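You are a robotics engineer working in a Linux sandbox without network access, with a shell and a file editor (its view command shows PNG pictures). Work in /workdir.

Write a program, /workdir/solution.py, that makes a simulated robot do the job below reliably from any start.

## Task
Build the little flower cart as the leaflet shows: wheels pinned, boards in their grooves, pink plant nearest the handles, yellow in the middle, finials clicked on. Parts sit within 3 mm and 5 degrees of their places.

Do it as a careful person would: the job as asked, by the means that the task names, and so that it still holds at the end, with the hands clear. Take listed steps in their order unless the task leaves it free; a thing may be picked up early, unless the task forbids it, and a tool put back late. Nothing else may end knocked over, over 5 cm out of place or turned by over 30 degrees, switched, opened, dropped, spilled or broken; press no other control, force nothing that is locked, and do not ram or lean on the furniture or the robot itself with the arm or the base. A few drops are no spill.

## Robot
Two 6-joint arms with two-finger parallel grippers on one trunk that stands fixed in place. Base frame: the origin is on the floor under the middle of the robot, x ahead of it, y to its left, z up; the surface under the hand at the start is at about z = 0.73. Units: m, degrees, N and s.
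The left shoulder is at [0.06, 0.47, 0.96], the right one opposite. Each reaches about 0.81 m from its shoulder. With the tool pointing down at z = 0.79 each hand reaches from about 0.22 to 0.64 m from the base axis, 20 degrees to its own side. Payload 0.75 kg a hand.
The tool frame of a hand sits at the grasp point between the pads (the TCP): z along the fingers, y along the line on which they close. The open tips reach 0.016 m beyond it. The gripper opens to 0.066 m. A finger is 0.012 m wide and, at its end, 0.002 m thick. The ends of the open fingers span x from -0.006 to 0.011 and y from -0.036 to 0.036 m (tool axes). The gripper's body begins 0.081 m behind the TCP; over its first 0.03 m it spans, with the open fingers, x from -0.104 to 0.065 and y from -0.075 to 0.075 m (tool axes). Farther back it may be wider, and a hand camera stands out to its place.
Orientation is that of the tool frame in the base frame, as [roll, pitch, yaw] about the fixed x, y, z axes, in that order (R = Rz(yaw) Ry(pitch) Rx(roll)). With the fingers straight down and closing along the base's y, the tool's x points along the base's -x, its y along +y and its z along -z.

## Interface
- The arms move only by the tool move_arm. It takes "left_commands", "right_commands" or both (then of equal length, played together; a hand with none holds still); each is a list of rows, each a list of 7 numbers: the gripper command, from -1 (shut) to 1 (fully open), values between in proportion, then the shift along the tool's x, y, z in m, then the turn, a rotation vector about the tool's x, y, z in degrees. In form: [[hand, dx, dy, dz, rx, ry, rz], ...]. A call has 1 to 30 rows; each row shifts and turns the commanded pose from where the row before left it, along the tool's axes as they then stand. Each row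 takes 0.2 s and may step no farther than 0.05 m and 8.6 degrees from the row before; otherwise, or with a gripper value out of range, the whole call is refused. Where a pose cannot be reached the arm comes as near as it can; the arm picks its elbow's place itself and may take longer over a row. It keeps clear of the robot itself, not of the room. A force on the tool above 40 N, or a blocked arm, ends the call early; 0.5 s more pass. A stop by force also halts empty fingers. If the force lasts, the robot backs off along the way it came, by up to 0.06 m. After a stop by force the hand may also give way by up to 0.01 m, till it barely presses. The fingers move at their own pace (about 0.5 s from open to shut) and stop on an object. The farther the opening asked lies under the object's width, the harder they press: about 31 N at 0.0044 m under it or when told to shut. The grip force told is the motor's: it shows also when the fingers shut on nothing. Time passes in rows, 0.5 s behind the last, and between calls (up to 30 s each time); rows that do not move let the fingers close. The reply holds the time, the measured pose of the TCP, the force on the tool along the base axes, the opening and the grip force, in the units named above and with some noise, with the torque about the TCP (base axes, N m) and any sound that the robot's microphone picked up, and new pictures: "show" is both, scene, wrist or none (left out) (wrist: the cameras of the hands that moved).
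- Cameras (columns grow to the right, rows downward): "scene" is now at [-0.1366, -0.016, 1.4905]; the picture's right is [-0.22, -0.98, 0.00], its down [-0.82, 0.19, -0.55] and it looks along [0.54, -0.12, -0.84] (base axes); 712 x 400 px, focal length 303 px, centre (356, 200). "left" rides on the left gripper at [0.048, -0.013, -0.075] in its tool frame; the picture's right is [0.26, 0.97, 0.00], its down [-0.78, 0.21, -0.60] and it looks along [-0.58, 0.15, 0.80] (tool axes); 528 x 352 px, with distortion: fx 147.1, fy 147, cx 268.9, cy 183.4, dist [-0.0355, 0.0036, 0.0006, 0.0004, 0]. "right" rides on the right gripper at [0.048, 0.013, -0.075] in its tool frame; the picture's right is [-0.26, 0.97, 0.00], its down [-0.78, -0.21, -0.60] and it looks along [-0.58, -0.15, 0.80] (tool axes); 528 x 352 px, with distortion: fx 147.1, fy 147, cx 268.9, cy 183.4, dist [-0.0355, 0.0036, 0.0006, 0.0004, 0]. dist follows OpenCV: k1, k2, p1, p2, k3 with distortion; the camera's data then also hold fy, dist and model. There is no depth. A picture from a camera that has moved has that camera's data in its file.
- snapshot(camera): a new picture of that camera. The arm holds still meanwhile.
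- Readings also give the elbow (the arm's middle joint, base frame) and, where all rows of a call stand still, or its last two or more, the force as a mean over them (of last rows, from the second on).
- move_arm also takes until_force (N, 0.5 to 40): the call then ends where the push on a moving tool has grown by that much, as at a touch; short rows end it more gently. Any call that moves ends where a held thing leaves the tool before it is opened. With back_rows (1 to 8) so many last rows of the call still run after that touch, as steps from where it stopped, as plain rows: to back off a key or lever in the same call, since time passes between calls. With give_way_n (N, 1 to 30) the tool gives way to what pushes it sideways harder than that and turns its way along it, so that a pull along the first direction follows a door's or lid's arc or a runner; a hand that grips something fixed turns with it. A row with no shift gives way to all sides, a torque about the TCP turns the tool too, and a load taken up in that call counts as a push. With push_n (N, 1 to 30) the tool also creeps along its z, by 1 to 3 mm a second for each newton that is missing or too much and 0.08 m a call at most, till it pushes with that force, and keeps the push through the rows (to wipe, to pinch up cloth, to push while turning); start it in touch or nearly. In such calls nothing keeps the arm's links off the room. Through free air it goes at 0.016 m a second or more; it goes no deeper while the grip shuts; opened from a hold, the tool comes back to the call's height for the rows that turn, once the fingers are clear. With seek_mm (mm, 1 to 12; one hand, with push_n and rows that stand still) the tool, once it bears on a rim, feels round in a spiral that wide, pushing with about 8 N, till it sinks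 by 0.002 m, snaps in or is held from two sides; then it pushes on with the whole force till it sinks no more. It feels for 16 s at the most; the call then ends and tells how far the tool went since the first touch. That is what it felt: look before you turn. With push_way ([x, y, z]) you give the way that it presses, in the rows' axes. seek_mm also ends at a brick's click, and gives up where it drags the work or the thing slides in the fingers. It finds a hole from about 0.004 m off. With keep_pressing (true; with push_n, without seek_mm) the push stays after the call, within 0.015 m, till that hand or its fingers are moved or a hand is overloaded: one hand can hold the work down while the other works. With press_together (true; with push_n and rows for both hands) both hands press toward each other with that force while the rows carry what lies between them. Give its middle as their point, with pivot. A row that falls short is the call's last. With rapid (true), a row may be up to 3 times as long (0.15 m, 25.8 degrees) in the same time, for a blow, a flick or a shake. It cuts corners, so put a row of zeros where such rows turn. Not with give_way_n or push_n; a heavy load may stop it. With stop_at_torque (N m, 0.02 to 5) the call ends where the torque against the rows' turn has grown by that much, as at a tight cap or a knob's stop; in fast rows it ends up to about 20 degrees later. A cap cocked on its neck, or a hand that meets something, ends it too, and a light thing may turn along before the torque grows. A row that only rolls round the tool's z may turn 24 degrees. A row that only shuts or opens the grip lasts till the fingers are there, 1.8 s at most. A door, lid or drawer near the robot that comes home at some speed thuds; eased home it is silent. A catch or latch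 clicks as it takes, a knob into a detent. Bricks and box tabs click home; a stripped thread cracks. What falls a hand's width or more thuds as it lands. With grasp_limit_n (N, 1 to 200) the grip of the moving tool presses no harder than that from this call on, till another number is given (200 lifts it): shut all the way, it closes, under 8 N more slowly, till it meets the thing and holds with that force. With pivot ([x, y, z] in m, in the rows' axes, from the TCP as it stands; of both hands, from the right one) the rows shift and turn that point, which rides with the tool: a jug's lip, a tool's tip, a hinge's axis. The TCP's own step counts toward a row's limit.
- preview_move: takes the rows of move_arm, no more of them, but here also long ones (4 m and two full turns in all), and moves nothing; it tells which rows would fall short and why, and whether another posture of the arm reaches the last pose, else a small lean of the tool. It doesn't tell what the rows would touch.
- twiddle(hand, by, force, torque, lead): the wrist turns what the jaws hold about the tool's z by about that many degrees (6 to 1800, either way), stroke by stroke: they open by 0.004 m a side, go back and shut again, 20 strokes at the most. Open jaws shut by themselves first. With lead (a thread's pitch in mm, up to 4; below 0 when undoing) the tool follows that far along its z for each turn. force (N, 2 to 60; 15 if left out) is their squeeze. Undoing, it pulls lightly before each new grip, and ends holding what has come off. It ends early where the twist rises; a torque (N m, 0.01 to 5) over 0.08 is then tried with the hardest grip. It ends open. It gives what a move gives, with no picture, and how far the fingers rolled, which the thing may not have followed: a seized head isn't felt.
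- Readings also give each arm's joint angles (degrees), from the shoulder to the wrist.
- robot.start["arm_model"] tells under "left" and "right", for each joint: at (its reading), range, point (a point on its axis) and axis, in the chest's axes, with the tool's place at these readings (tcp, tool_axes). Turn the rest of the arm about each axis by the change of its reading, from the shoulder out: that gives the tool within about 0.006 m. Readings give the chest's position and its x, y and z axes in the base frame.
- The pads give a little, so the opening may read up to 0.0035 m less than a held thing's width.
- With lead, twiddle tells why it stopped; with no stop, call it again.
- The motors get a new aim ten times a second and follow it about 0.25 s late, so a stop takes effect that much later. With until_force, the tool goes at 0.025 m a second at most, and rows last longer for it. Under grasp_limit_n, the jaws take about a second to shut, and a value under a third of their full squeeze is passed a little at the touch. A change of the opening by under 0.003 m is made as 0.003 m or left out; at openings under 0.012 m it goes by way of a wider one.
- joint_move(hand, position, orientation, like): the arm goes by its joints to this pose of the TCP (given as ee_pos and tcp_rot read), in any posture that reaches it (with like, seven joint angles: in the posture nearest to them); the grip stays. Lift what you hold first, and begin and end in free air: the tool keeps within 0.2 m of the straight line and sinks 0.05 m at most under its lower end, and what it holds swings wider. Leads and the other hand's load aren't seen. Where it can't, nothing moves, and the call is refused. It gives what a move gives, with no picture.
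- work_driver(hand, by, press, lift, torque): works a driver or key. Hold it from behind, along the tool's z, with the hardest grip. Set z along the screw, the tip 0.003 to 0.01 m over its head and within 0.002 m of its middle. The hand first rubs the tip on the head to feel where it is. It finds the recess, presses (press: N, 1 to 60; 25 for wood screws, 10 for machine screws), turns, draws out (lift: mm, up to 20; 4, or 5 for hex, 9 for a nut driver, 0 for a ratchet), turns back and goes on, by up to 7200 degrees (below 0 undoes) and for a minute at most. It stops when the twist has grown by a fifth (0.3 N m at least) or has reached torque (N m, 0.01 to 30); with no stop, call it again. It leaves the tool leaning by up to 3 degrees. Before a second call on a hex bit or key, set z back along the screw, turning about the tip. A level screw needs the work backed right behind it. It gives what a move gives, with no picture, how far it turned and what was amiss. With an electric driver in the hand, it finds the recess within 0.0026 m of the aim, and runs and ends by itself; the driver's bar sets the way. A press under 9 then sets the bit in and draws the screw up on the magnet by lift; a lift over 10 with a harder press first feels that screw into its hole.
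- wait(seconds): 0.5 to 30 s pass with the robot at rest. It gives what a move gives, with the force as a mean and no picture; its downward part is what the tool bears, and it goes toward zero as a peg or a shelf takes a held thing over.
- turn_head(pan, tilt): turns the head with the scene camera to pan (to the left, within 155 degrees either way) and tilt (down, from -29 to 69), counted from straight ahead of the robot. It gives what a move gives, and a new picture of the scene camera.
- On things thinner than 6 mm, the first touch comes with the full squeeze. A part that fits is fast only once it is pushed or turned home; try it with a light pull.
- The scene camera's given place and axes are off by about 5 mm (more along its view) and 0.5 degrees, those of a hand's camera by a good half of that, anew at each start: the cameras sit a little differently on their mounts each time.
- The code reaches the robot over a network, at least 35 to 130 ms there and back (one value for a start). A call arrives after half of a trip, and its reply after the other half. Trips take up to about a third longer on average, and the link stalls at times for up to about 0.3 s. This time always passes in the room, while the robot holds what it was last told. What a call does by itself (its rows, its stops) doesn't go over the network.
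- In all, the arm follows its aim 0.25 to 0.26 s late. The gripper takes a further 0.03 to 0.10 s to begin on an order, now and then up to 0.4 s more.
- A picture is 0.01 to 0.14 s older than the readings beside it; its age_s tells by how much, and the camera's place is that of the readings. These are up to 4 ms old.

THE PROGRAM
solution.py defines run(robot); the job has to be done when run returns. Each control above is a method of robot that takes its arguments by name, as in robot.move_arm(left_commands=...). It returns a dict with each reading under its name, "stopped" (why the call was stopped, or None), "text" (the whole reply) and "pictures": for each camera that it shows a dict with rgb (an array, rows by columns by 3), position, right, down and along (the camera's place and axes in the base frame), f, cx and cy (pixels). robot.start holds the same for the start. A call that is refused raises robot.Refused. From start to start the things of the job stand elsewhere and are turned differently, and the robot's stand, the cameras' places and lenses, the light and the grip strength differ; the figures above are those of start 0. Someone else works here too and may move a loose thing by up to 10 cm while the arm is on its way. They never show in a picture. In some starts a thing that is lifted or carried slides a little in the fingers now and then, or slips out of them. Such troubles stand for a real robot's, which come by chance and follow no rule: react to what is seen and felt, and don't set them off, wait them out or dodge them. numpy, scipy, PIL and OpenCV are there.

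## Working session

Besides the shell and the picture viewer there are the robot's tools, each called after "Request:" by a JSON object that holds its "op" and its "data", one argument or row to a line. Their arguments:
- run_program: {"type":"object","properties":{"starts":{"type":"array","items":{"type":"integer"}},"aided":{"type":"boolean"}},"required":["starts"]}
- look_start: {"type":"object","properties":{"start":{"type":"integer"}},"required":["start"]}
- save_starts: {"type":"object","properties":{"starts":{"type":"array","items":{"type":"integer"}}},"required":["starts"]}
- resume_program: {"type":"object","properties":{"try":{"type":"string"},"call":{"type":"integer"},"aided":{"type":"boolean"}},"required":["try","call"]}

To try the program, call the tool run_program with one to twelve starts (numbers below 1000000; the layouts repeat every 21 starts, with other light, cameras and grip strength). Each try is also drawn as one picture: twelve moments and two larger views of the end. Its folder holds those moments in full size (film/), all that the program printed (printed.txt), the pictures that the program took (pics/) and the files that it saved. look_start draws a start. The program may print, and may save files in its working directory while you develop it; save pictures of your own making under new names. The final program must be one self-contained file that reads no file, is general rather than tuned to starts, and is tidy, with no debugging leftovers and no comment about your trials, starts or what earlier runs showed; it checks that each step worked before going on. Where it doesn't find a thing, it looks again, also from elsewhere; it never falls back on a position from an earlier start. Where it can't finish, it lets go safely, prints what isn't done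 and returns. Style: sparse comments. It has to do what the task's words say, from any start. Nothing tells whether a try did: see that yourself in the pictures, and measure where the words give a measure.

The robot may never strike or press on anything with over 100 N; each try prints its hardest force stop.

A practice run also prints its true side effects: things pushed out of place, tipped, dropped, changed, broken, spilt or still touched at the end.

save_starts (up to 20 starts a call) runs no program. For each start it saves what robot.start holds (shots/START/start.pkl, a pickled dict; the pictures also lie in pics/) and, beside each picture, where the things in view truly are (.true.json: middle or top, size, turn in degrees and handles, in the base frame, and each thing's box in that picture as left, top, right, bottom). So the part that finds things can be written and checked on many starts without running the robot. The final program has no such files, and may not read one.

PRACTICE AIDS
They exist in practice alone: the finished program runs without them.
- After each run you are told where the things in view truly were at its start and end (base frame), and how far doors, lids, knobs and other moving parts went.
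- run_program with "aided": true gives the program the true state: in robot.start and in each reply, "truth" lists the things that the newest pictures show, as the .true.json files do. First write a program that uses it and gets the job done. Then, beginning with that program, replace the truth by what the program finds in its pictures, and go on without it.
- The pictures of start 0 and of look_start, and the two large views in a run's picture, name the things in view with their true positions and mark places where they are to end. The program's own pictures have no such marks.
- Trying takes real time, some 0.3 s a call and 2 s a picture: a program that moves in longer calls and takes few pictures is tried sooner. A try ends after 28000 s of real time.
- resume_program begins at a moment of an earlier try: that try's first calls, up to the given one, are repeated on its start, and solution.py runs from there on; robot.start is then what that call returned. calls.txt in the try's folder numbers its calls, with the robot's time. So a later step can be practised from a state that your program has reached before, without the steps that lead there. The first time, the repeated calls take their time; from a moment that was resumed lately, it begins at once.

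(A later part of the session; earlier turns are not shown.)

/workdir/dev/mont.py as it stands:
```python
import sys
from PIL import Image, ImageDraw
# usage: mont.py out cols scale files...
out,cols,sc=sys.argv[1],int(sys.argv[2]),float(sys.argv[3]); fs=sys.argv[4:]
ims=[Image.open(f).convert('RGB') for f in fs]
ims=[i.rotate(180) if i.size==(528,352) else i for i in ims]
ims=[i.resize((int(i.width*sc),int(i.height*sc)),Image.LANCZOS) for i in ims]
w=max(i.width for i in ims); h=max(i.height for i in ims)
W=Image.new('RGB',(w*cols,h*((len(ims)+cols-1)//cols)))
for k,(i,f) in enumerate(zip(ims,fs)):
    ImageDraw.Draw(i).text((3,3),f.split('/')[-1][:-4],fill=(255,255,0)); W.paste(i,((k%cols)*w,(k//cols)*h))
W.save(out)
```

```bash
cd /workdir; cat dev/ident.py dev/shapes0.py dev/ba.py; cat layouts.txt | head -80
```

```text
import sys, json, glob, pickle, time
from PIL import Image
for f in ('10_math','20_solid','25_edges'): exec(open(f'/workdir/dev/{f}.py').read())
def load(path):
    d=json.load(open(path[:-4]+'.json')); d['rgb']=np.array(Image.open(path).convert('RGB')); v=View(d); v.path=path; return v
def render(view,cam,bodies,roi=None):
    W,H=view.size; u,v=np.meshgrid(np.arange(W),np.arange(H)); rays=view.rays(np.stack([u,v],-1).reshape(-1,2))@cam[:3,:3].T
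    out=[]
    for k in range(0,len(rays),20000):
        t,c,n,w=cast(bodies,cam[:3,3],rays[k:k+20000]); out.append(COLOURS[c]*(0.68+0.32*n[:,2:]+0.08*n[:,:1]))
    return np.concatenate(out).reshape(H,W,3).astype(np.uint8)
def overlay(view,E,sc=3,res=None,crop=True,pad=15):
    im=cv2.resize(view.rgb.clip(0,255).astype(np.uint8),None,fx=sc,fy=sc,interpolation=cv2.INTER_CUBIC)
    for k,(p,n) in enumerate(zip(E.uv,E.normal)):
        t=np.array([n[1],-n[0]])*0.7; a=((p+0.5-t)*sc-0.5)*16; b=((p+0.5+t)*sc-0.5)*16
        col=(0,255,255) if res is None else ((0,255,0) if abs(res[k])<0.5 else (255,255,0) if abs(res[k])<1.2 else (255,0,255))
        cv2.line(im,tuple(int(x) for x in a),tuple(int(x) for x in b),col,1,cv2.LINE_AA,4)
    if crop and len(E):
        lo=np.maximum(E.uv.min(0)-pad,0).astype(int)*sc; hi=(E.uv.max(0)+pad).astype(int)*sc; im=im[lo[1]:hi[1],lo[0]:hi[0]]
    return im[::-1,::-1] if view.size[0]==528 else im
def sheet(ims,out,W=1900):
    rows=[[]]
    for i in ims:
        if rows[-1] and sum(j.shape[1] for j in rows[-1])+i.shape[1]>W: rows.append([])
        rows[-1].append(i)
    S=np.zeros((sum(max(j.shape[0] for j in r) for r in rows),max(sum(j.shape[1] for j in r) for r in rows),3),np.uint8); y=0
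    for r in rows:
        x=0
        for j in r: S[y:y+j.shape[0],x:x+j.shape[1]]=j; x+=j.shape[1]
        y+=max(j.shape[0] for j in r)
    Image.fromarray(S).save(out)
def dark_mask(paths):
    m=np.median([np.array(Image.open(p).convert('L')) for p in paths],0)<62
    m=cv2.morphologyEx(m.astype(np.uint8),cv2.MORPH_OPEN,np.ones((3,3)))
    return cv2.dilate(m,np.ones((7,7))).astype(np.float32)
P0=dict(dl=120,dw=50,dz0=50,dz=56,tl=81,tw=30,tz=62,hx=53,hr=17.5,sx=110,sh=10,sz=80,sr=5.5,sr2=6.5,px=86.5,py=38.5,px1=97.5,py1=49.5,lx=82,ly=34,gx=93.5,gy=45.5,pz=94,
 fx0=87,fx1=93,fz=94.1,ax=40,az=37,ar=5,al=92,ac=2,pin=80,pr=2.7,hy=38,hz=53,hrad=4,hl=160,lgx=-100,lgy=38,lgh=5,bx=6,by0=40,by1=48,bz=30,ppx=40,ppy=30,pph=4,
 brl=97.5,brw=65,brh=18,slw=3.7,sll=87,sls=39,bl=86,bw=3,bz1=44,bsz=19,bsh=2,bsl=78,tsl=30,
 wrl=90,wrw=50,wrh=27,wx=-45,wy=30,pnx=15,pox=65,wz=52,wR=37,wr=29,wt=4,hubr=10,hubl=11,bore=5.5,hub2r=13,hub2l=5,spr=2,wa0=0,wa1=0,
 por=5,pot=3,posh=134,poz=6,potip=2,potl=3,pnr=6,pnz=43.5,
 cl=121,crw=8,crz=49,crz0=33,chx=110,chr=3.5,cw=55,cez=12,cs0=38,cn=11,cth=2,csl=121,cvz=5,
 pb=16,pt=21,pin_r=20.5,prim=23,prz=38,ph=48,fr=9,fsr=6.5,fc=3)
def chassis(P):
    g=type('g',(),P)
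    holes=[cone(DARK,(x,0,g.dz),(x,0,g.tz),g.hr) for x in (-g.hx,0,g.hx)]
    for h in holes: h.colour=WOOD
    S=[box(WHITE,(-g.dl,g.dl),(-g.dw,g.dw),(g.dz0,g.dz)),box(WOOD,(-g.tl,g.tl),(-g.tw,g.tw),(g.dz,g.tz),cuts=holes),
       box(WHITE,(g.fx0,g.fx1),(-g.py,g.py),(g.dz,g.fz))]
    marks=[]; pinholes=[]; S.append(box(WHITE,(g.ax-g.bx,g.ax+g.bx),(-g.by1,g.by1),(g.bz,g.dz0)))
    for s in (-1,1):
        S.append(box(WHITE,(s*g.sx-g.sh,s*g.sx+g.sh),(-g.shy,g.shy),(g.dz,g.sz),cuts=[cone(DARK,(s*g.sx,0,g.dz),(s*g.sx,0,g.sz-1.3),g.sr),cone(WHITE,(s*g.sx,0,g.sz-1.3),(s*g.sx,0,g.sz),g.sr,g.sr2,edges=False)]))
        for t in (-1,1):
            m=lambda xs,ys,c,**k: box(c,np.multiply(xs,s),np.multiply(ys,t),(g.dz,g.pz),**k)
            S.append(m((g.lx,g.px1),(g.ly,g.py1),WHITE,cuts=[m((g.lx,g.px),(g.py,g.gy),DARK),m((g.px,g.gx),(g.ly,g.py),DARK)]))
        S.append(cone(WOOD,(-g.hl,s*g.hy,g.hz),(-g.dl+5,s*g.hy,g.hz),g.hrad))
        S.append(box(WHITE,(g.lgx-g.lgh,g.lgx+g.lgh),(s*g.lgy-g.lgh,s*g.lgy+g.lgh),(0,g.dz0)))
        S.append(box(WHITE,(g.ppx-g.pph,g.ppx+g.pph),(s*g.ppy-g.ppw,s*g.ppy+g.ppw),(0,g.bz)))
        S.append(cone(WOOD,(g.ax,s*(g.al-g.ac),g.az),(g.ax,s*g.al,g.az),g.ar,g.ar-g.ac*0.75))
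        pinholes.append(cone(DARK,(g.ax,s*g.pin,g.az-9),(g.ax,s*g.pin,g.az+9),g.pr,edges=False))
        a=np.arange(12)*np.pi/6; marks.append(np.c_[g.ax+g.pr*np.cos(a),s*g.pin+g.pr*np.sin(a),g.az+np.sqrt(g.ar**2-(g.pr*np.cos(a))**2)])
    S.append(cone(WOOD,(g.ax,-g.al+g.ac,g.az),(g.ax,g.al-g.ac,g.az),g.ar,cuts=pinholes))
    return Shape(S,marks)
def boardrack(P):
    g=type('g',(),P)
    S=[box(WOOD,(-g.brl,g.brl),(-g.brw,g.brw),(0,g.brh),cuts=[box(DARK,(-l,l),(y-g.slw,y+g.slw),(6,g.brh),edges=False) for l,y in ((g.sll,-50),(g.sll,0),(g.sls,50))])]
    for l,sl,y in ((86,g.bsl,-50),(86,g.bsl,0),(38,g.tsl,50)):
        S+= [box(SAGE,(-l,l),(y-g.bw,y+g.bw),(6,g.bz1)),box(WHITE,(-sl,sl),(y-g.bw-.1,y+g.bw+.1),(6+g.bsz-g.bsh,6+g.bsz+g.bsh))]
    return Shape(S)
def wheel(g,T,a0=0):
    bore=cone(DARK,(0,0,-g.hubl),(0,0,g.hubl),g.bore); bore.colour=DARK
    inner=cone(RED,(0,0,-g.wt),(0,0,g.wt),g.wr)
    S=[cone(RED,(0,0,-g.wt),(0,0,g.wt),g.wR,cuts=[inner]),cone(RED,(0,0,0),(0,0,g.hubl),g.hub2r,g.hubr,cuts=[bore]),cone(RED,(0,0,0),(0,0,-g.hubl),g.hub2r,g.hubr,cuts=[bore])]
    for k in range(10):
        u=rz(a0+36*k)[:,0]; S.append(cone(RED,u*g.hubr,u*(g.wr+1),g.spr))
    for s in S+[bore,inner]: s.T=T@s.T
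    return S
def wheelrack(P):
    g=type('g',(),P)
    S=[box(WOOD,(-g.wrl,g.wrl),(-g.wrw,g.wrw),(0,g.wrh))]
    for y,a in ((-g.wy,g.wa0),(g.wy,g.wa1)):
        S+=wheel(g,pose(np.array([g.wx,y,g.wz])*MM,rx(90)),a)
        S+=[cone(WOOD,(g.pox,y,g.poz),(g.pox,y,g.poz+g.posh),g.por),cone(WOOD,(g.pox,y,g.poz+g.posh),(g.pox,y,160-g.potl),g.pot),cone(WOOD,(g.pox,y,160-g.potl),(g.pox,y,160),g.pot,g.potip),
            cone(BRASS,(g.pnx,y,g.wrh),(g.pnx,y,g.pnz),g.pnr)]
    return Shape(S)
def canopy(P):
    g=type('g',(),P)
    S=[box(WHITE,(-g.cl,g.cl),(-g.crw,g.crw),(g.crz0,g.crz),cuts=[cone(DARK,(s*g.chx,0,g.crz0),(s*g.chx,0,g.crz),g.chr) for s in (-1,1)])]
    n=int(g.cn); w=2*g.csl/n
    for s in (-1,1):
        T=pose(np.array([0,0,g.cs0])*MM,rz(90-90*s)@rx(-np.arctan2(g.cs0-g.cez,g.cw)/DEG)); L=np.hypot(g.cw,g.cs0-g.cez)
        for k in range(n):
            c=GREEN if k%2==0 else WHITE
            S.append(box(c,(-g.csl+k*w,-g.csl+k*w+w),(0,L),(-g.cth,0),T))
            S.append(box(c,(-g.csl+k*w,-g.csl+k*w+w),(s*g.cw,s*(g.cw-2)),(g.cvz,g.cez),edges=False))
    return Shape(S)
def pot(P,c):
    g=type('g',(),P)
    return Shape([cone(CLAY,(0,0,0),(0,0,g.prz),g.pb,g.pt),cone(CLAY,(0,0,g.prz),(0,0,g.ph),g.prim,cuts=[cone(DARK,(0,0,g.ph-3),(0,0,g.ph),g.pin_r)]),ball(c,(0,0,54),17.5,edges=False)])
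def finial(P):
    g=type('g',(),P)
    return Shape([ball(RED,(0,0,g.fc),g.fr),cone(RED,(0,0,-12),(0,0,0),g.fsr)])
def planar(x,y,yaw): return pose((x,y,TABLE),rz(yaw))
def build(P): return [chassis(P),boardrack(P),wheelrack(P),canopy(P),pot(P,PINK),pot(P,YELLOW),pot(P,PURPLE),finial(P),finial(P)]
def poses0():
    return [planar(0.443,0.021,89)@pose((0.02,0,0)),planar(0.473,0.312,-87),planar(0.584,-0.27,-88),planar(0.625,0.213,-93),planar(0.468,-0.198,0),planar(0.321,-0.331,0),planar(0.361,-0.244,0),
      pose((0.597,0.479,0.7385),rz(-61+180)@ry(81)),pose((0.607,0.045,0.7385),rz(159+180)@ry(81))]
def bundle(views,masks,cams,P,build,poses,which,fixed,iters,pose_sd,sd=3.0,verbose=True,reaches=None):
    """views: name->View; which(name)-> list of (shape idx, pose key); poses: key->T"""
    names=list(views); keys=list(poses); pk=[k for k in P if k not in fixed]; Pin=dict(P); T0=dict(poses); C0=dict(cams)
    nP=len(pk); nK=6*len(keys); N=nP+nK+6*len(names)
    for it in range(iters):
        reach,scale=reaches[it] if reaches else ((4,2.0) if it<iters*0.3 else (3,1.0) if it<iters*0.6 else (2,0.6))
        S=build(P); Sd=[]
        for k in pk:
            s2=build({**P,k:P[k]+1e-3})
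            Sd.append([b if (len(a.all)!=len(b.all) or abs(a.p-b.p).max()+abs(a.size-b.size).max()+abs(a.R-b.R).max()>1e-10 or any(abs(m-n).max()>0 for m,n in zip(a.marks,b.marks))) else None for a,b in zip(S,s2)])
        H=np.zeros((N,N)); g=np.zeros(N); out={}; tot=[]
        for c,n in enumerate(names):
            v=views[n]; lst=which(n); B=[(S[i],poses[k]) for i,k in lst]
            W=[i for i in range(len(B)) if np.linalg.norm(B[i][1][:3,3]-cams[n][:3,3])<0.33]
            F=Fit(v,cams[n],B,W,np.eye(6+6*len(W))*1e-12,masks(n)); E=F.edges
            if len(E)<5: continue
            F.refine(F.y,reach,(scale,)); uv,J=F.pixels(F.y); J=(J*E.normal[...,None]).sum(1)
            A=np.zeros((len(E),N)); A[:,nP+nK+6*c:nP+nK+6*c+6]=J[:,:6]
            for m,i in enumerate(W):
                o=nP+6*keys.index(lst[i][1]); A[:,o:o+6]=J[:,6*m+6:6*m+12]; k=E.body==i
                if not k.any(): continue
                eye=put(inv(B[i][1]),cams[n][:3,3]); step=E.step[k][0]; p0=B[i][0].outline(eye,step)[0]
                for j in range(nP):
                    s2=Sd[j][lst[i][0]]
                    if s2 is None: continue
                    p1=s2.outline(eye,step)[0]
                    if p1.shape!=p0.shape: continue
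                    dp=((p1-p0)[E.index[k]]/1e-3)@B[i][1][:3,:3].T
                    A[k,j]=(J[k,6*m+6:6*m+9]*dp).sum(1)
            w=F.weights()*F.like/scale**2
            H+=(A.T*w)@A; g+=A.T@(w*F.miss); out[n]=F; tot.append(np.c_[F.miss,F.like,F.weights()])
        pr=np.r_[[1/(sd*(5 if k.startswith('wa') else 1))**2 for k in pk],np.concatenate([1/np.array(pose_sd(k))**2 for k in keys]),np.tile([1/0.005**2]*3+[1/0.05**2]*3,len(names))]
        x=np.r_[[P[k]-Pin[k] for k in pk],np.concatenate([offset(T0[k],poses[k]) for k in keys]),np.concatenate([offset(C0[n],cams[n]) for n in names])]
        C=np.linalg.inv(H+np.diag(pr)); d=1.3*C@(g-pr*x)
        P={**P,**{k:P[k]+d[j] for j,k in enumerate(pk)}}
        poses={k:nudged(poses[k],d[nP+6*j:nP+6*j+6]) for j,k in enumerate(keys)}
        cams={n:nudged(cams[n],d[nP+nK+6*j:nP+nK+6*j+6]) for j,n in enumerate(names)}
        t=np.concatenate(tot); ok=(t[:,1]>0.04)&(abs(t[:,0])<0.8)
        if verbose: print(it,'inl',round(t[ok,2].sum()/t[:,2].sum(),3),'rms',np.sqrt(np.average(t[ok,0]**2,weights=t[ok,2])).round(3),flush=True)
    print(', '.join(f'{k}={P[k]:.2f}'+(f'~{np.sqrt(C[j,j]):.1f}' if C[j,j]>0.15**2 else '') for j,k in enumerate(pk)))
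    return P,poses,cams,out
== 0 [0.3378, 0.1016, 0.9869] [0.3356, -0.249, 1.0252] [-12.8, 56.7] [-0.1366 -0.016   1.4905] 303.0 147.1 [-0.0003, 0.0, 0.96]
   ball finial [0.597, 0.479, 0.739] [0.018, 0.018, 0.024] -61.0 81 {}
   ball finial [0.607, 0.045, 0.739] [0.018, 0.018, 0.024] 159.0 81 {}
   board rack [0.473, 0.312, 0.739] [0.195, 0.13, 0.018] -87.0 0 {}
   canopy pole [0.557, -0.336, 0.813] [0.01, 0.01, 0.154] -88.0 0 {}
   canopy pole [0.617, -0.334, 0.813] [0.01, 0.01, 0.154] -88.0 0 {}
   cart chassis [0.443, 0.021, 0.777] [0.28, 0.184, 0.094] 89.0 0 {}
   cart wheel [0.552, -0.227, 0.782] [0.074, 0.074, 0.022] -88.0 90 {}
   cart wheel [0.612, -0.224, 0.782] [0.074, 0.074, 0.022] -88.0 90 {}
   pink potted plant [0.468, -0.198, 0.766] [0.046, 0.046, 0.072] -85.0 0 {}
   purple potted plant [0.361, -0.244, 0.766] [0.046, 0.046, 0.072] 62.0 0 {}
   side board [0.423, 0.309, 0.755] [0.172, 0.006, 0.038] -87.0 0 {}
   side board [0.473, 0.312, 0.755] [0.172, 0.006, 0.038] -87.0 0 {}
   striped canopy [0.625, 0.213, 0.754] [0.242, 0.11, 0.049] -93.0 0 {}
   tail board [0.522, 0.315, 0.755] [0.076, 0.006, 0.038] -87.0 0 {}
   wheel rack [0.584, -0.27, 0.743] [0.18, 0.1, 0.027] -88.0 0 {}
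   yellow potted plant [0.321, -0.331, 0.766] [0.046, 0.046, 0.072] -66.0 0 {}
== 1 [0.2772, 0.0816, 1.0755] [0.3086, -0.1713, 1.0828] [17.5, 61.5] [-0.1434  0.0201  1.4847] 252.8 147.1 [0.0001, -0.0002, 0.9602]
   ball finial [0.388, 0.384, 0.739] [0.018, 0.018, 0.024] 123.0 81 {}
   canopy pole [0.565, -0.308, 0.813] [0.01, 0.01, 0.154] -112.0 0 {}
   canopy pole [0.62, -0.331, 0.813] [0.01, 0.01, 0.154] -112.0 0 {}
   cart chassis [0.512, 0.028, 0.777] [0.28, 0.184, 0.094] -90.0 0 {}
   cart wheel [0.606, -0.206, 0.782] [0.074, 0.074, 0.022] -112.0 90 {}
   cart wheel [0.662, -0.229, 0.782] [0.074, 0.074, 0.022] -112.0 90 {}
   pink potted plant [0.362, -0.104, 0.766] [0.046, 0.046, 0.072] 44.0 0 {}
   purple potted plant [0.324, -0.193, 0.766] [0.046, 0.046, 0.072] -1.0 0 {}
   side board [0.473, 0.294, 0.755] [0.172, 0.006, 0.038] -88.0 0 {}
   side board [0.523, 0.296, 0.755] [0.172, 0.006, 0.038] -88.0 0 {}
   striped canopy [0.67, 0.185, 0.754] [0.242, 0.11, 0.049] -90.0 0 {}
   tail board [0.573, 0.298, 0.755] [0.076, 0.006, 0.038] -88.0 0 {}
   yellow potted plant [0.32, -0.336, 0.766] [0.046, 0.046, 0.072] 90.0 0 {}
== 2 [0.2791, 0.0733, 1.0594] [0.3235, -0.1408, 1.0372] [17.5, 61.2] [-0.1432  0.0202  1.485 ] 240.7 147.1 [-0.0, 0.0, 0.9597]
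   board rack [0.425, 0.353, 0.739] [0.195, 0.13, 0.018] -99.0 0 {}
   canopy pole [0.572, -0.358, 0.813] [0.01, 0.01, 0.154] -86.0 0 {}
   canopy pole [0.631, -0.354, 0.813] [0.01, 0.01, 0.154] -86.0 0 {}
   cart chassis [0.48, 0.059, 0.777] [0.28, 0.184, 0.094] -83.0 0 {}
   cart wheel [0.564, -0.249, 0.782] [0.074, 0.074, 0.022] -86.0 90 {}
   cart wheel [0.624, -0.245, 0.782] [0.074, 0.074, 0.022] -86.0 90 {}
   pink potted plant [0.411, -0.171, 0.766] [0.046, 0.046, 0.072] 176.0 0 {}
   purple potted plant [0.228, -0.233, 0.766] [0.046, 0.046, 0.072] -97.0 0 {}
   side board [0.376, 0.36, 0.755] [0.172, 0.006, 0.038] -99.0 0 {}
   side board [0.425, 0.353, 0.755] [0.172, 0.006, 0.038] -99.0 0 {}
   striped canopy [0.67, 0.185, 0.754] [0.242, 0.11, 0.049] -90.0 0 {}
   tail board [0.475, 0.346, 0.755] [0.076, 0.006, 0.038] -99.0 0 {}
   wheel rack [0.597, -0.292, 0.743] [0.18, 0.1, 0.027] -86.0 0 {}
   yellow potted plant [0.44, -0.373, 0.766] [0.046, 0.046, 0.072] 97.0 0 {}
== 3 [0.2727, 0.095, 1.0548] [0.3786, -0.174, 0.9877] [3.4, 51.0] [-0.1289  0.0047  1.498 ] 330.7 147.1 [-0.0001, 0.0001, 0.9598]
   ball finial [0.506, 0.491, 0.739] [0.018, 0.018, 0.024] 143.0 81 {}
   ball finial [0.523, -0.013, 0.739] [0.018, 0.018, 0.024] 106.0 81 {}
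   canopy pole [0.618, -0.177, 0.813] [0.01, 0.01, 0.154] -91.0 0 {}
   canopy pole [0.678, -0.178, 0.813] [0.01, 0.01, 0.154] -91.0 0 {}
   cart chassis [0.363, 0.062, 0.777] [0.28, 0.184, 0.094] 80.0 0 {}
   cart wheel [0.621, -0.067, 0.782] [0.074, 0.074, 0.022] -91.0 90 {}
   cart wheel [0.681, -0.068, 0.782] [0.074, 0.074, 0.022] -91.0 90 {}
   linch pin [0.515, -0.28, 0.736] [0.012, 0.012, 0.035] -179.0 90 {}
   linch pin [0.563, -0.173, 0.736] [0.012, 0.012, 0.035] -98.0 90 {}
   pink potted plant [0.474, -0.136, 0.766] [0.046, 0.046, 0.072] 13.0 0 {}
   purple potted plant [0.443, -0.217, 0.766] [0.046, 0.046, 0.072] -78.0 0 {}
   side board [0.346, 0.33, 0.755] [0.172, 0.006, 0.038] -82.0 0 {}
   side board [0.395, 0.337, 0.755] [0.172, 0.006, 0.038] -82.0 0 {}
   striped canopy [0.591, 0.26, 0.754] [0.242, 0.11, 0.049] -104.0 0 {}
   tail board [0.445, 0.344, 0.755] [0.076, 0.006, 0.038] -82.0 0 {}
   yellow potted plant [0.386, -0.362, 0.766] [0.046, 0.046, 0.072] -170.0 0 {}
== 4 [0.3361, 0.1089, 1.0165] [0.3197, -0.7209, 0.981] [8.8, 60.1] [-0.1395  0.0105  1.4864] 326.6 147.1 [-0.0, -0.0, 0.96]
   ball finial [0.576, 0.495, 0.739] [0.018, 0.018, 0.024] -61.0 81 {}
   ball finial [0.671, 0.378, 0.739] [0.018, 0.018, 0.024] 37.0 81 {}
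   candelabra foot [0.505, -0.715, 0.789] [0.127, 0.127, 0.119] -90.0 0 {}
   canopy pole [0.566, -0.312, 0.813] [0.01, 0.01, 0.154] -117.0 0 {}
   canopy pole [0.62, -0.339, 0.813] [0.01, 0.01, 0.154] -117.0 0 {}
   cart chassis [0.34, 0.04, 0.777] [0.28, 0.184, 0.094] -73.0 0 {}
   cart wheel [0.616, -0.214, 0.782] [0.074, 0.074, 0.022] -117.0 90 {}
   cart wheel [0.67, -0.242, 0.782] [0.074, 0.074, 0.022] -117.0 90 {}
   drip pan [0.45, -0.845, 0.736] [0.05, 0.05, 0.012] -90.0 0 {}
   pink potted plant [0.583, 0.033, 0.766] [0.046, 0.046, 0.072] 100.0 0 {}
   purple potted plant [0.477, -0.276, 0.766] [0.046, 0.046, 0.072] -2.0 0 {}
   side board [0.347, 0.327, 0.755] [0.172, 0.006, 0.038] -91.0 0 {}
   side board [0.397, 0.325, 0.755] [0.172, 0.006, 0.038] -91.0 0 {}
   striped canopy [0.598, 0.217, 0.754] [0.242, 0.11, 0.049] -78.0 0 {}
   tail board [0.447, 0.324, 0.755] [0.076, 0.006, 0.038] -91.0 0 {}
   yellow potted plant [0.34, -0.259, 0.766] [0.046, 0.046, 0.072] -6.0 0 {}
```

View /workdir/start0/pics/000_scene.png

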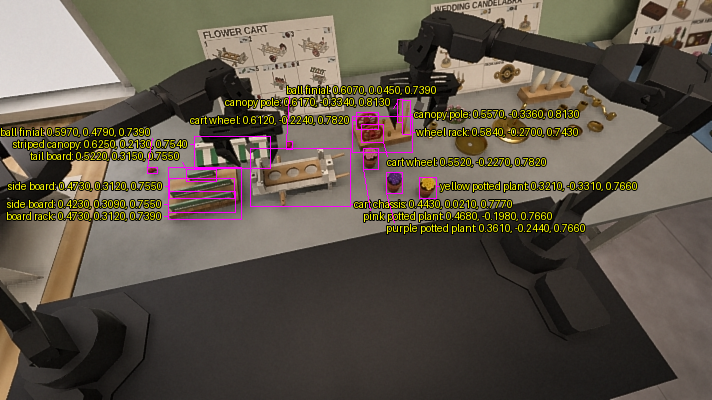

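```bash
cd /workdir; cat dev/t3.py; cat solution.py | tail -60; ls runs/004_start0 runs/004_start0/pics | head -120; cat shots/0/pics/*scene*.true.json | head -60
```

```text
exec(open('/workdir/dev/ident.py').read()); exec(open('/workdir/dev/shapes0.py').read()); exec(open('/workdir/dev/ba.py').read())
D='/workdir/runs/004_start0/pics/'
M={s:dark_mask(glob.glob(D+f'*_{s}.png')) for s in ('left','right')}
cams=pickle.load(open('/workdir/dev/cams0.pkl','rb')); views={n:load(D+n+'.png') for n in cams}
poses=dict(enumerate(poses0())); poses['c2']=planar(0.448,0.02,87)@pose((0.02,0,0)); poses['c40']=poses[0]; poses['c42']=poses[0]
def which(n):
    k=int(n[:3]); return [(0,0 if k<40 else 'c40' if k==40 else 'c42' if k==42 else 'c2')]+[(i,i) for i in range(1,9)]
psd=lambda k:[0.004,0.004,0.002,0.03,0.03,0.04] if k in('c40','c42') else [0.001,0.001,1e-5,1e-5,1e-5,0.015] if k not in (7,8) else [.001,.001,1e-5,.02,.02,.02]
P,poses,cams=pickle.load(open('/workdir/dev/ba1.pkl','rb'))
P.update(sx=109,sh=10,shy=11,sz=80,sr=5.5,sr2=6.7,pin=80.5,pr=2.5,bore=6.6,hubr=10,hub2r=12,hubl=11,wR=37,ppy=30,pph=6,ppw=4,pin_r=20.5,bx=9,by1=48,bz=30)
P,poses,cams,out=bundle(views,lambda n:M[n[4:]],cams,P,build,poses,which,['cn','bl','poz','sr2'],10,psd)
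pickle.dump((P,poses,cams),open('/workdir/dev/ba2.pkl','wb'))
def z(n,x0,y0,x1,y1,sc=6): return overlay(views[n],out[n].edges,sc,out[n].miss,crop=False)[y0*sc:y1*sc,x0*sc:x1*sc]
sheet([z('022_left',200,270,275,345),z('042_left',185,180,275,260),z('040_left',200,190,260,270),z('030_left',255,250,360,335),z('118_right',175,235,275,320),z('104_right',360,215,425,290),z('094_right',195,230,350,350,4)],'/workdir/pics/a.png',1900)
        p=np.array(p,float); p0,R0=s.p,s.R
        rv=Rot.from_matrix(R0.T@R).as_rotvec()
        n=int(max(1,np.ceil(np.linalg.norm(p-p0)/step),np.ceil(np.degrees(np.linalg.norm(rv))/turn)))
        return s.send([s.row(p0+(p-p0)*t,R0@Rot.from_rotvec(rv*t).as_matrix()) for t in np.arange(1,n+1)/n],**kw)
    def goq(s,q,**kw):
        q0=ik(s.side,s.p,s.R,s.q); n=1
        while True:
            P=[fk(s.side,q0+(q-q0)*t) for t in np.arange(n+1)/n]
            if all(np.linalg.norm(a[0]-b[0])<0.04 and Rot.from_matrix(a[1].T@b[1]).magnitude()<np.radians(8) for a,b in zip(P,P[1:])) and np.abs(q-q0).max()/n<8: break
            n+=1
        return s.send([s.row(*a) for a in P[1:]],**kw)
    def snap(s):
        r=s.robot.snapshot(camera=s.side); LOG.append(('snap',s.side,s.last,r)); return r
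    def view(s,target,dist,az,tilt,roll=0,lift=0.0,off=0.02):
        z=np.array([np.sin(np.radians(tilt))*np.cos(np.radians(az)),np.sin(np.radians(tilt))*np.sin(np.radians(az)),-np.cos(np.radians(tilt))])
        R=Rz(az)@Ry(-tilt)@DOWN@Rz(roll)
        p=np.array(target)-z*dist-R[:,0]*off
        q=ik(s.side,p,R,s.q)
        if q is None: print('unreachable',target,az,tilt); return
        if lift:
            for pp,RR in ((s.p,s.R),(p,R)):
                for l in (lift,lift*0.7,lift*0.4,0):
                    qq=ik(s.side,pp+[0,0,l],RR,s.q)
                    if qq is not None: break
                s.goq(qq,quiet=True)
        s.goq(q); s.snap()
def run(robot):
    L=Arm(robot,'left'); R=Arm(robot,'right')
    R.go([0.3,-0.55,1.05],DOWN)
    # leaflet
    for tg in ([0.80,0.16,0.92],[0.80,0.06,0.92],[0.78,0.16,0.85],[0.78,0.06,0.85]):
        for d in (0.10,0.12,0.14,0.16,0.18,0.2):
            n=len(LOG); L.view(tg,d,-25,70,off=0.0)
            if len(LOG)>n: break
    L.go([0.45,0.2,0.95],Ry(-20)@DOWN)
    # chassis
    for tg,az,tilt,roll in [([0.443,0.10,0.81],-45,0,0),([0.443,0.03,0.81],-45,5,45),([0.443,0.10,0.81],0,0,0),([0.443,0.10,0.81],-90,0,0),([0.443,0.12,0.81],-90,40,0),([0.40,0.08,0.81],-10,40,0),([0.42,0.12,0.81],-45,40,0),([0.5,0.08,0.80],-45,20,0),([0.443,-0.04,0.81],-60,40,0)]:
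        L.view(tg,0.05,az,tilt,roll)
    L.view([0.38,0.07,0.765],0.05,-10,45,lift=0.06)
    L.view([0.38,0.07,0.765],0.05,-60,45)
    L.view([0.38,0.07,0.765],0.05,-45,0)
    # boards
    L.view([0.42,0.31,0.77],0.05,0,40,lift=0.08)
    L.view([0.47,0.31,0.77],0.05,0,0)
    L.view([0.47,0.36,0.77],0.05,-80,30)
    L.view([0.52,0.31,0.77],0.05,0,40)
    L.view([0.52,0.31,0.77],0.06,0,0,170)
    # canopy
    L.view([0.625,0.28,0.78],0.05,-20,25,lift=0.03)
    L.view([0.625,0.21,0.78],0.05,0,30)
    L.view([0.625,0.33,0.78],0.05,-70,40)
    L.view([0.597,0.479,0.74],0.035,0,0,lift=0.08,off=0.005)
    L.view([0.597,0.479,0.74],0.035,0,0,60,off=0.005)
    L.view([0.597,0.479,0.74],0.035,0,0,-60,off=0.005)
    L.view([0.597,0.479,0.74],0.035,0,0,-120,off=0.005)
    L.go([0.5,0.5,0.95],L.R)
    L.goq(ik('left',np.array([0.3,0.55,1.05]),DOWN))
    for tg,az,tilt,roll,d in [([0.443,-0.06,0.81],45,5,0,0.05),([0.443,-0.08,0.81],90,40,0,0.05),([0.42,-0.06,0.81],10,40,0,0.05),([0.443,0.02,0.81],45,30,0,0.05),([0.552,-0.227,0.81],0,35,0,0.05),([0.552,-0.227,0.81],30,10,0,0.05),([0.56,-0.28,0.80],10,35,0,0.07),([0.557,-0.336,0.89],0,50,0,0.04),([0.557,-0.336,0.89],0,10,0,0.04),([0.321,-0.331,0.79],0,45,0,0.06),([0.321,-0.331,0.79],0,0,0,0.05)]:
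        R.view(tg,d,az,tilt,roll,lift=0.1)
    pickle.dump(LOG,open('log.pkl','wb'))
runs/004_start0:
calls.txt
film
film.png
log.pkl
pics
printed.txt
solution.py

runs/004_start0/pics:
000_left.json
000_left.png
000_right.json
000_right.png
000_scene.json
000_scene.png
004_left.json
004_left.png
006_left.json
006_left.png
008_left.json
008_left.png
011_left.json
011_left.png
015_left.json
015_left.png
017_left.json
017_left.png
019_left.json
019_left.png
022_left.json
022_left.png
025_left.json
025_left.png
027_left.json
027_left.png
030_left.json
030_left.png
032_left.json
032_left.png
034_left.json
034_left.png
040_left.json
040_left.png
042_left.json
042_left.png
045_left.json
045_left.png
050_left.json
050_left.png
052_left.json
052_left.png
055_left.json
055_left.png
057_left.json
057_left.png
060_left.json
060_left.png
065_left.json
065_left.png
067_left.json
067_left.png
070_left.json
070_left.png
075_left.json
075_left.png
077_left.json
077_left.png
080_left.json
080_left.png
082_left.json
082_left.png
090_right.json
090_right.png
094_right.json
094_right.png
099_right.json
099_right.png
104_right.json
104_right.png
108_right.json
108_right.png
113_right.json
113_right.png
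118_right.json
118_right.png
122_right.json
122_right.png
127_right.json
127_right.png
132_right.json
132_right.png
136_right.json
136_right.png
{"time_s": 0.0, "things": [{"name": "cart chassis", "centre": [0.443, 0.021, 0.777], "size": [0.28, 0.184, 0.094], "yaw": 89.0, "tilt": 0, "foot_top_z": [0.73, 0.824], "box": [250, 148, 350, 206]}, {"name": "side board", "centre": [0.423, 0.309, 0.755], "size": [0.172, 0.006, 0.038], "yaw": -87.0, "tilt": 0, "foot_top_z": [0.736, 0.774], "box": [168, 191, 235, 212]}, {"name": "side board", "centre": [0.473, 0.312, 0.755], "size": [0.172, 0.006, 0.038], "yaw": -87.0, "tilt": 0, "foot_top_z": [0.736, 0.774], "box": [169, 178, 234, 198]}, {"name": "tail board", "centre": [0.522, 0.315, 0.755], "size": [0.076, 0.006, 0.038], "yaw": -87.0, "tilt": 0, "foot_top_z": [0.736, 0.774], "box": [186, 169, 216, 181]}, {"name": "cart wheel", "centre": [0.552, -0.227, 0.782], "size": [0.074, 0.074, 0.022], "yaw": -88.0, "tilt": 90, "foot_top_z": [0.739, 0.824], "box": [361, 124, 383, 142]}, {"name": "canopy pole", "centre": [0.557, -0.336, 0.813], "size": [0.01, 0.01, 0.154], "yaw": -88.0, "tilt": 0, "foot_top_z": [0.736, 0.89], "box": [402, 100, 410, 134]}, {"name": "cart wheel", "centre": [0.612, -0.224, 0.782], "size": [0.074, 0.074, 0.022], "yaw": -88.0, "tilt": 90, "foot_top_z": [0.739, 0.824], "box": [356, 112, 378, 129]}, {"name": "canopy pole", "centre": [0.617, -0.334, 0.813], "size": [0.01, 0.01, 0.154], "yaw": -88.0, "tilt": 0, "foot_top_z": [0.736, 0.89], "box": [397, 99, 402, 122]}, {"name": "striped canopy", "centre": [0.625, 0.213, 0.754], "size": [0.242, 0.11, 0.049], "yaw": -93.0, "tilt": 0, "foot_top_z": [0.73, 0.779], "box": [194, 136, 270, 168]}, {"name": "pink potted plant", "centre": [0.468, -0.198, 0.766], "size": [0.046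, 0.046, 0.072], "yaw": -85.0, "tilt": 0, "foot_top_z": [0.73, 0.802], "box": [363, 148, 378, 169]}, {"name": "yellow potted plant", "centre": [0.321, -0.331, 0.766], "size": [0.046, 0.046, 0.072], "yaw": -66.0, "tilt": 0, "foot_top_z": [0.73, 0.802], "box": [419, 177, 436, 198]}, {"name": "purple potted plant", "centre": [0.361, -0.244, 0.766], "size": [0.046, 0.046, 0.072], "yaw": 62.0, "tilt": 0, "foot_top_z": [0.73, 0.802], "box": [386, 172, 402, 193]}, {"name": "ball finial", "centre": [0.597, 0.479, 0.739], "size": [0.018, 0.018, 0.024], "yaw": -61.0, "tilt": 81, "foot_top_z": [0.728, 0.75], "box": [147, 167, 157, 173]}, {"name": "ball finial", "centre": [0.607, 0.045, 0.739], "size": [0.018, 0.018, 0.024], "yaw": 159.0, "tilt": 81, "foot_top_z": [0.728, 0.75], "box": [286, 141, 292, 149]}, {"name": "board rack", "centre": [0.473, 0.312, 0.739], "size": [0.195, 0.13, 0.018], "yaw": -87.0, "tilt": 0, "foot_top_z": [0.73, 0.748], "box": [168, 167, 241, 219]}, {"name": "wheel rack", "centre": [0.584, -0.27, 0.743], "size": [0.18, 0.1, 0.027], "yaw": -88.0, "tilt": 0, "foot_top_z": [0.73, 0.757], "box": [352, 116, 412, 152]}]}
```

```bash
cd /workdir; D=runs/004_start0/pics; python dev/mont.py pics/a.png 3 1.2 $D/004_left.png $D/022_left.png $D/040_left.png $D/108_right.png $D/118_right.png $D/132_right.png; cat runs/004_start0/printed.txt | head -70; cat $D/108_right.json
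```

```text
right cmd [ 0.3  -0.55  1.05] err [-2.   1.8 -4.7] [0.6 0.  0. ] F [-4.4, 1.2, -3.8] J [-18.7 -20.3 113.6   0.6  87.  -18.7] None
left cmd [0.7148 0.1997 0.9542] err [-1.4  0.2 -1.3] [-0.8  1.   0.8] F [-7.8, 4.4, 4.3] J [ 21.7  42.1  71.5 -42.8  -4.   42.9] None
left cmd [0.7148 0.0997 0.9542] err [-3.2 -1.  -1.5] [-0.2  0.4 -0.4] F [-6.0, 7.7, 4.3] J [ 31.1  52.   52.7 -42.    7.7  43.9] None
left cmd [0.6948 0.1997 0.8842] err [ -0.8  -1.4 -18.4] [0.2 1.8 0.1] F [13.2, -5.0, -5.4] J [ 22.5  47.9  78.4 -10.  -14.6   9.2] None
left cmd [0.6948 0.0997 0.8842] err [-1.4 -1.2 -0.2] [-0.3  0.4 -0. ] F [-8.3, 2.8, 5.3] J [ 32.2  54.5  61.8  48.9  -8.8 -45.7] None
left cmd [0.45 0.2  0.95] err [ 3.9 -2.9 -5.7] [-0.1  0.4  0.2] F [8.2, -6.6, -1.4] J [  39.8   16.5   92.7  165.1  -56.5 -133.4] None
left cmd [0.4571 0.0859 0.86  ] err [ 0.6 -0.9  3.3] [-0.6  0.1 -0.1] F [-10.2, 10.3, -0.4] J [43.8 46.4 55.2  0.6 78.  -1.4] None
left cmd [0.4399 0.0131 0.861 ] err [-3.  -0.9  3.7] [-0.1  0.   0.1] F [-10.1, 12.8, 0.3] J [ 50.7  53.7  41.3  -0.4  80.1 -39.2] None
left cmd [0.463 0.1   0.86 ] err [ -0.6  -1.4 -10.9] [ 0.6  0.9 -0.4] F [11.8, -10.0, -3.0] J [42.6 47.  56.9  0.2 77.2 42.2] None
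left cmd [0.443 0.08  0.86 ] err [  0.4   2.  -10.6] [0.6 1.1 0.3] F [10.6, -11.3, -2.3] J [ 45.2  46.6  57.6   0.3  77.  -44.6] None
left cmd [0.443  0.1368 0.8612] err [-1.3 -1.9 -6.4] [ 0.5  1.2 -0.2] F [8.6, -5.3, -3.7] J [ 28.4  29.6  97.8  52.3  45.9 -97. ] None
left cmd [0.3834 0.0829 0.8612] err [ 1.9 -2.4 -7. ] [ 0.7  0.2 -0.4] F [3.3, -7.9, -5.6] J [ 61.5  26.9 103.1 123.8 -37.2 -86.7] None
left cmd [0.4081 0.1319 0.8612] err [ 1.1 -2.2 -3.8] [-0.3  0.7  0.5] F [5.6, -5.9, -6.1] J [ 43.9  18.3 117.5  11.3   4.6 -11.3] None
left cmd [0.5012 0.0788 0.8538] err [-1.7 -1.3  2.8] [-0.3  0.1 -0. ] F [-9.5, 7.7, 0.3] J [41.3 40.5 70.1  2.  49.5 -4.7] None
left cmd [ 0.4346 -0.0254  0.8612] err [ -2.4   0.1 -12.6] [ 1.4  1.  -0.1] F [9.0, -10.1, -4.3] J [ 51.3  39.4  80.3  14.3  23.  -20.1] None
left cmd [0.3591 0.0737 0.8145] err [ 2.1 -4.7  6.6] [-0.8 -0.3 -0.5] F [0.2, -0.2, 2.3] J [ 66.6  31.4 106.9 105.8 -37.5 -63.1] None
left cmd [0.3694 0.0884 0.8145] err [ 0.6 -1.8 -6.9] [0.7 0.4 0.1] F [5.5, -5.1, -4.9] J [  47.6   27.   119.2  138.    12.9 -147.7] None
left cmd [0.3941 0.0559 0.815 ] err [ 0.7 -0.8  2.7] [-0.5  0.2  0.1] F [-6.8, 9.2, 0.7] J [50.9 45.  67.   0.5 67.8  5.8] None
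left cmd [0.4032 0.31   0.8212] err [ 2.6 -6.5  4.6] [-1.1 -0.1 -0.6] F [0.5, 0.1, 2.6] J [ 36.8  12.6 138.   77.2 -22.2 -46.4] None
left cmd [0.49 0.31 0.82] err [-2.4 -3.2  2. ] [-1.2  0.  -0.1] F [-8.2, 2.4, 0.4] J [20.4 31.  92.3  1.3 56.4 19.5] None
left cmd [0.4687 0.3676 0.8233] err [-1.  -4.8 -5.6] [-0.6  1.1 -0.3] F [8.1, -0.2, -4.4] J [   1.    25.8  109.7   42.3   48.  -109. ] None
left cmd [0.5032 0.31   0.8212] err [-0.2 -1.3 -6.3] [-0.3  0.9 -0.3] F [7.1, -2.4, -6.6] J [ 26.7  23.8 119.4  92.4 -16.1 -71.2] None
left cmd [0.5003 0.3065 0.83  ] err [-2.4 -3.9  1.1] [-0.9  0.3  0.3] F [-8.4, 3.7, 1.4] J [  20.6   32.    88.4    1.    59.4 -149.7] None
left cmd [0.6222 0.281  0.8338] err [-0.4 -3.3  5.9] [-0.7 -0.2 -0.1] F [1.4, -0.9, 3.1] J [18.5 40.  75.9  2.1 38.8 -2.8] None
left cmd [0.6173 0.21   0.8333] err [-1.8 -3.2  1.4] [-0.8  0.3 -0.1] F [-10.5, 6.4, 1.9] J [ 29.7  44.5  69.9 -20.9  40.9  42.6] None
left cmd [0.6192 0.3458 0.8312] err [ 2.8 -3.1  2.7] [-0.4 -0.3  0.3] F [0.4, -0.3, 2.1] J [  0.6  44.8  74.1  47.6  55.1 -95.4] None
left cmd [0.602 0.479 0.775] err [ 1.2 -5.8  2.9] [-1.1 -0.1 -0.1] F [2.3, 0.1, 2.2] J [-0.7 50.9 63.8  1.2 65.2 -1.4] None
left cmd [0.5995 0.4747 0.775 ] err [ 0.7 -3.3 -1.8] [-1.1  0.3  0.6] F [0.7, 0.6, 0.0] J [ -0.5  51.   64.6   1.1  64.7 -60.5] None
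left cmd [0.5995 0.4833 0.775 ] err [-2.1 -6.9 -5. ] [-1.1  0.5 -0.2] F [7.8, 0.0, -0.9] J [-1.1 51.  65.3  1.2 64.3 58.1] None
left cmd [0.5945 0.4833 0.775 ] err [ -4.4  -6.4 -13.8] [-1.   1.4 -0.4] F [8.1, -0.2, -4.4] J [ -1.1  51.   67.2   1.1  63.2 118. ] None
left cmd [0.5  0.5  0.95] err [ 1.9 -4.1 -8.9] [-1.   0.6  0.1] F [10.2, 0.1, -0.5] J [ -3.8  19.5  86.3   1.1  74.7 115.9] None
left cmd [0.3  0.55 1.05] err [ 2.7 -0.9 -3.1] [-1.2 -0.2  0.4] F [6.0, 1.5, 1.7] J [-19.  -19.4 112.5   1.2  87.2 -18.8] None
right cmd [ 0.454  -0.049   0.8616] err [0.6 2.5 4.5] [ 0.1 -0.2 -0. ] F [1.0, 0.1, 2.0] J [47.1 48.7 50.5 -0.3 75.7  2.1] None
right cmd [ 0.443  -0.0968  0.8612] err [1.7 0.5 7.3] [ 0.1 -0.3  0.2] F [1.0, -0.2, 3.1] J [ 32.5  31.   92.4  50.4  44.7 -91.3] None
right cmd [ 0.4034 -0.0629  0.8612] err [1.2 1.5 7.5] [ 0.1 -0.3 -0.2] F [-0.3, 1.4, 2.7] J [ 60.6  29.1  95.9 128.  -39.4 -92.2] None
right cmd [0.4376 0.0146 0.8633] err [0.7 0.8 4.4] [-0.1 -0.2 -0. ] F [1.7, 0.4, 2.8] J [  53.5   39.8   72.1  172.9  -38.5 -167.1] None
right cmd [ 0.5397 -0.227   0.8624] err [0.3 2.5 5.1] [ 0.5 -0.2 -0.3] F [-0.6, 1.4, 2.3] J [  33.8   27.4   96.7  142.1  -31.  -117.3] None
right cmd [ 0.5615 -0.2215  0.8627] err [-0.2  0.8  5.7] [ 0.2  0.1 -0.1] F [0.8, 0.9, 3.2] J [26.1 39.9 66.9  1.  63.3 -4.2] None
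right cmd [ 0.5366 -0.2841  0.8688] err [0.3 1.  5.4] [ 0.5 -0.1 -0.3] F [1.1, 0.8, 3.4] J [ 24.5  20.7 106.8 -24.4  19.9  35.4] None
right cmd [ 0.5392 -0.336   0.931 ] err [0.7 1.  4.5] [ 0.6 -0.3 -0.1] F [-0.2, 0.4, 2.5] J [ 22.4  10.5 116.5 -74.2  17.4  88.8] None
right cmd [ 0.5698 -0.336   0.9329] err [1.3 0.8 4.7] [ 0.4 -0.2  0.1] F [0.2, -0.3, 2.4] J [15.7 29.5 71.6 -2.5 69.  16.3] None
right cmd [ 0.2927 -0.331   0.8466] err [3.4 2.4 4.4] [ 0.8 -0.4  0.2] F [1.4, -0.5, 3.1] J [ 55.9  -3.6 158.6  82.8 -35.9 -35.1] None
right cmd [ 0.341 -0.331  0.84 ] err [1.3 2.2 5.1] [ 0.3 -0.4  0. ] F [1.2, -0.5, 2.7] J [ 26.5   6.9 126.3   0.2  46.3  26.3] None
{"position": [0.4578, -0.2115, 0.9019], "right": [0.2105, 0.9643, 0.1607], "down": [0.2881, -0.2183, 0.9324], "along": [0.9342, -0.1501, -0.3238], "f": 147.1, "cx": 268.9, "cy": 183.4, "fy": 147.0, "dist": [-0.0355, 0.0036, 0.0006, 0.0004, 0], "model": "radial", "age_s": 0.077}
```

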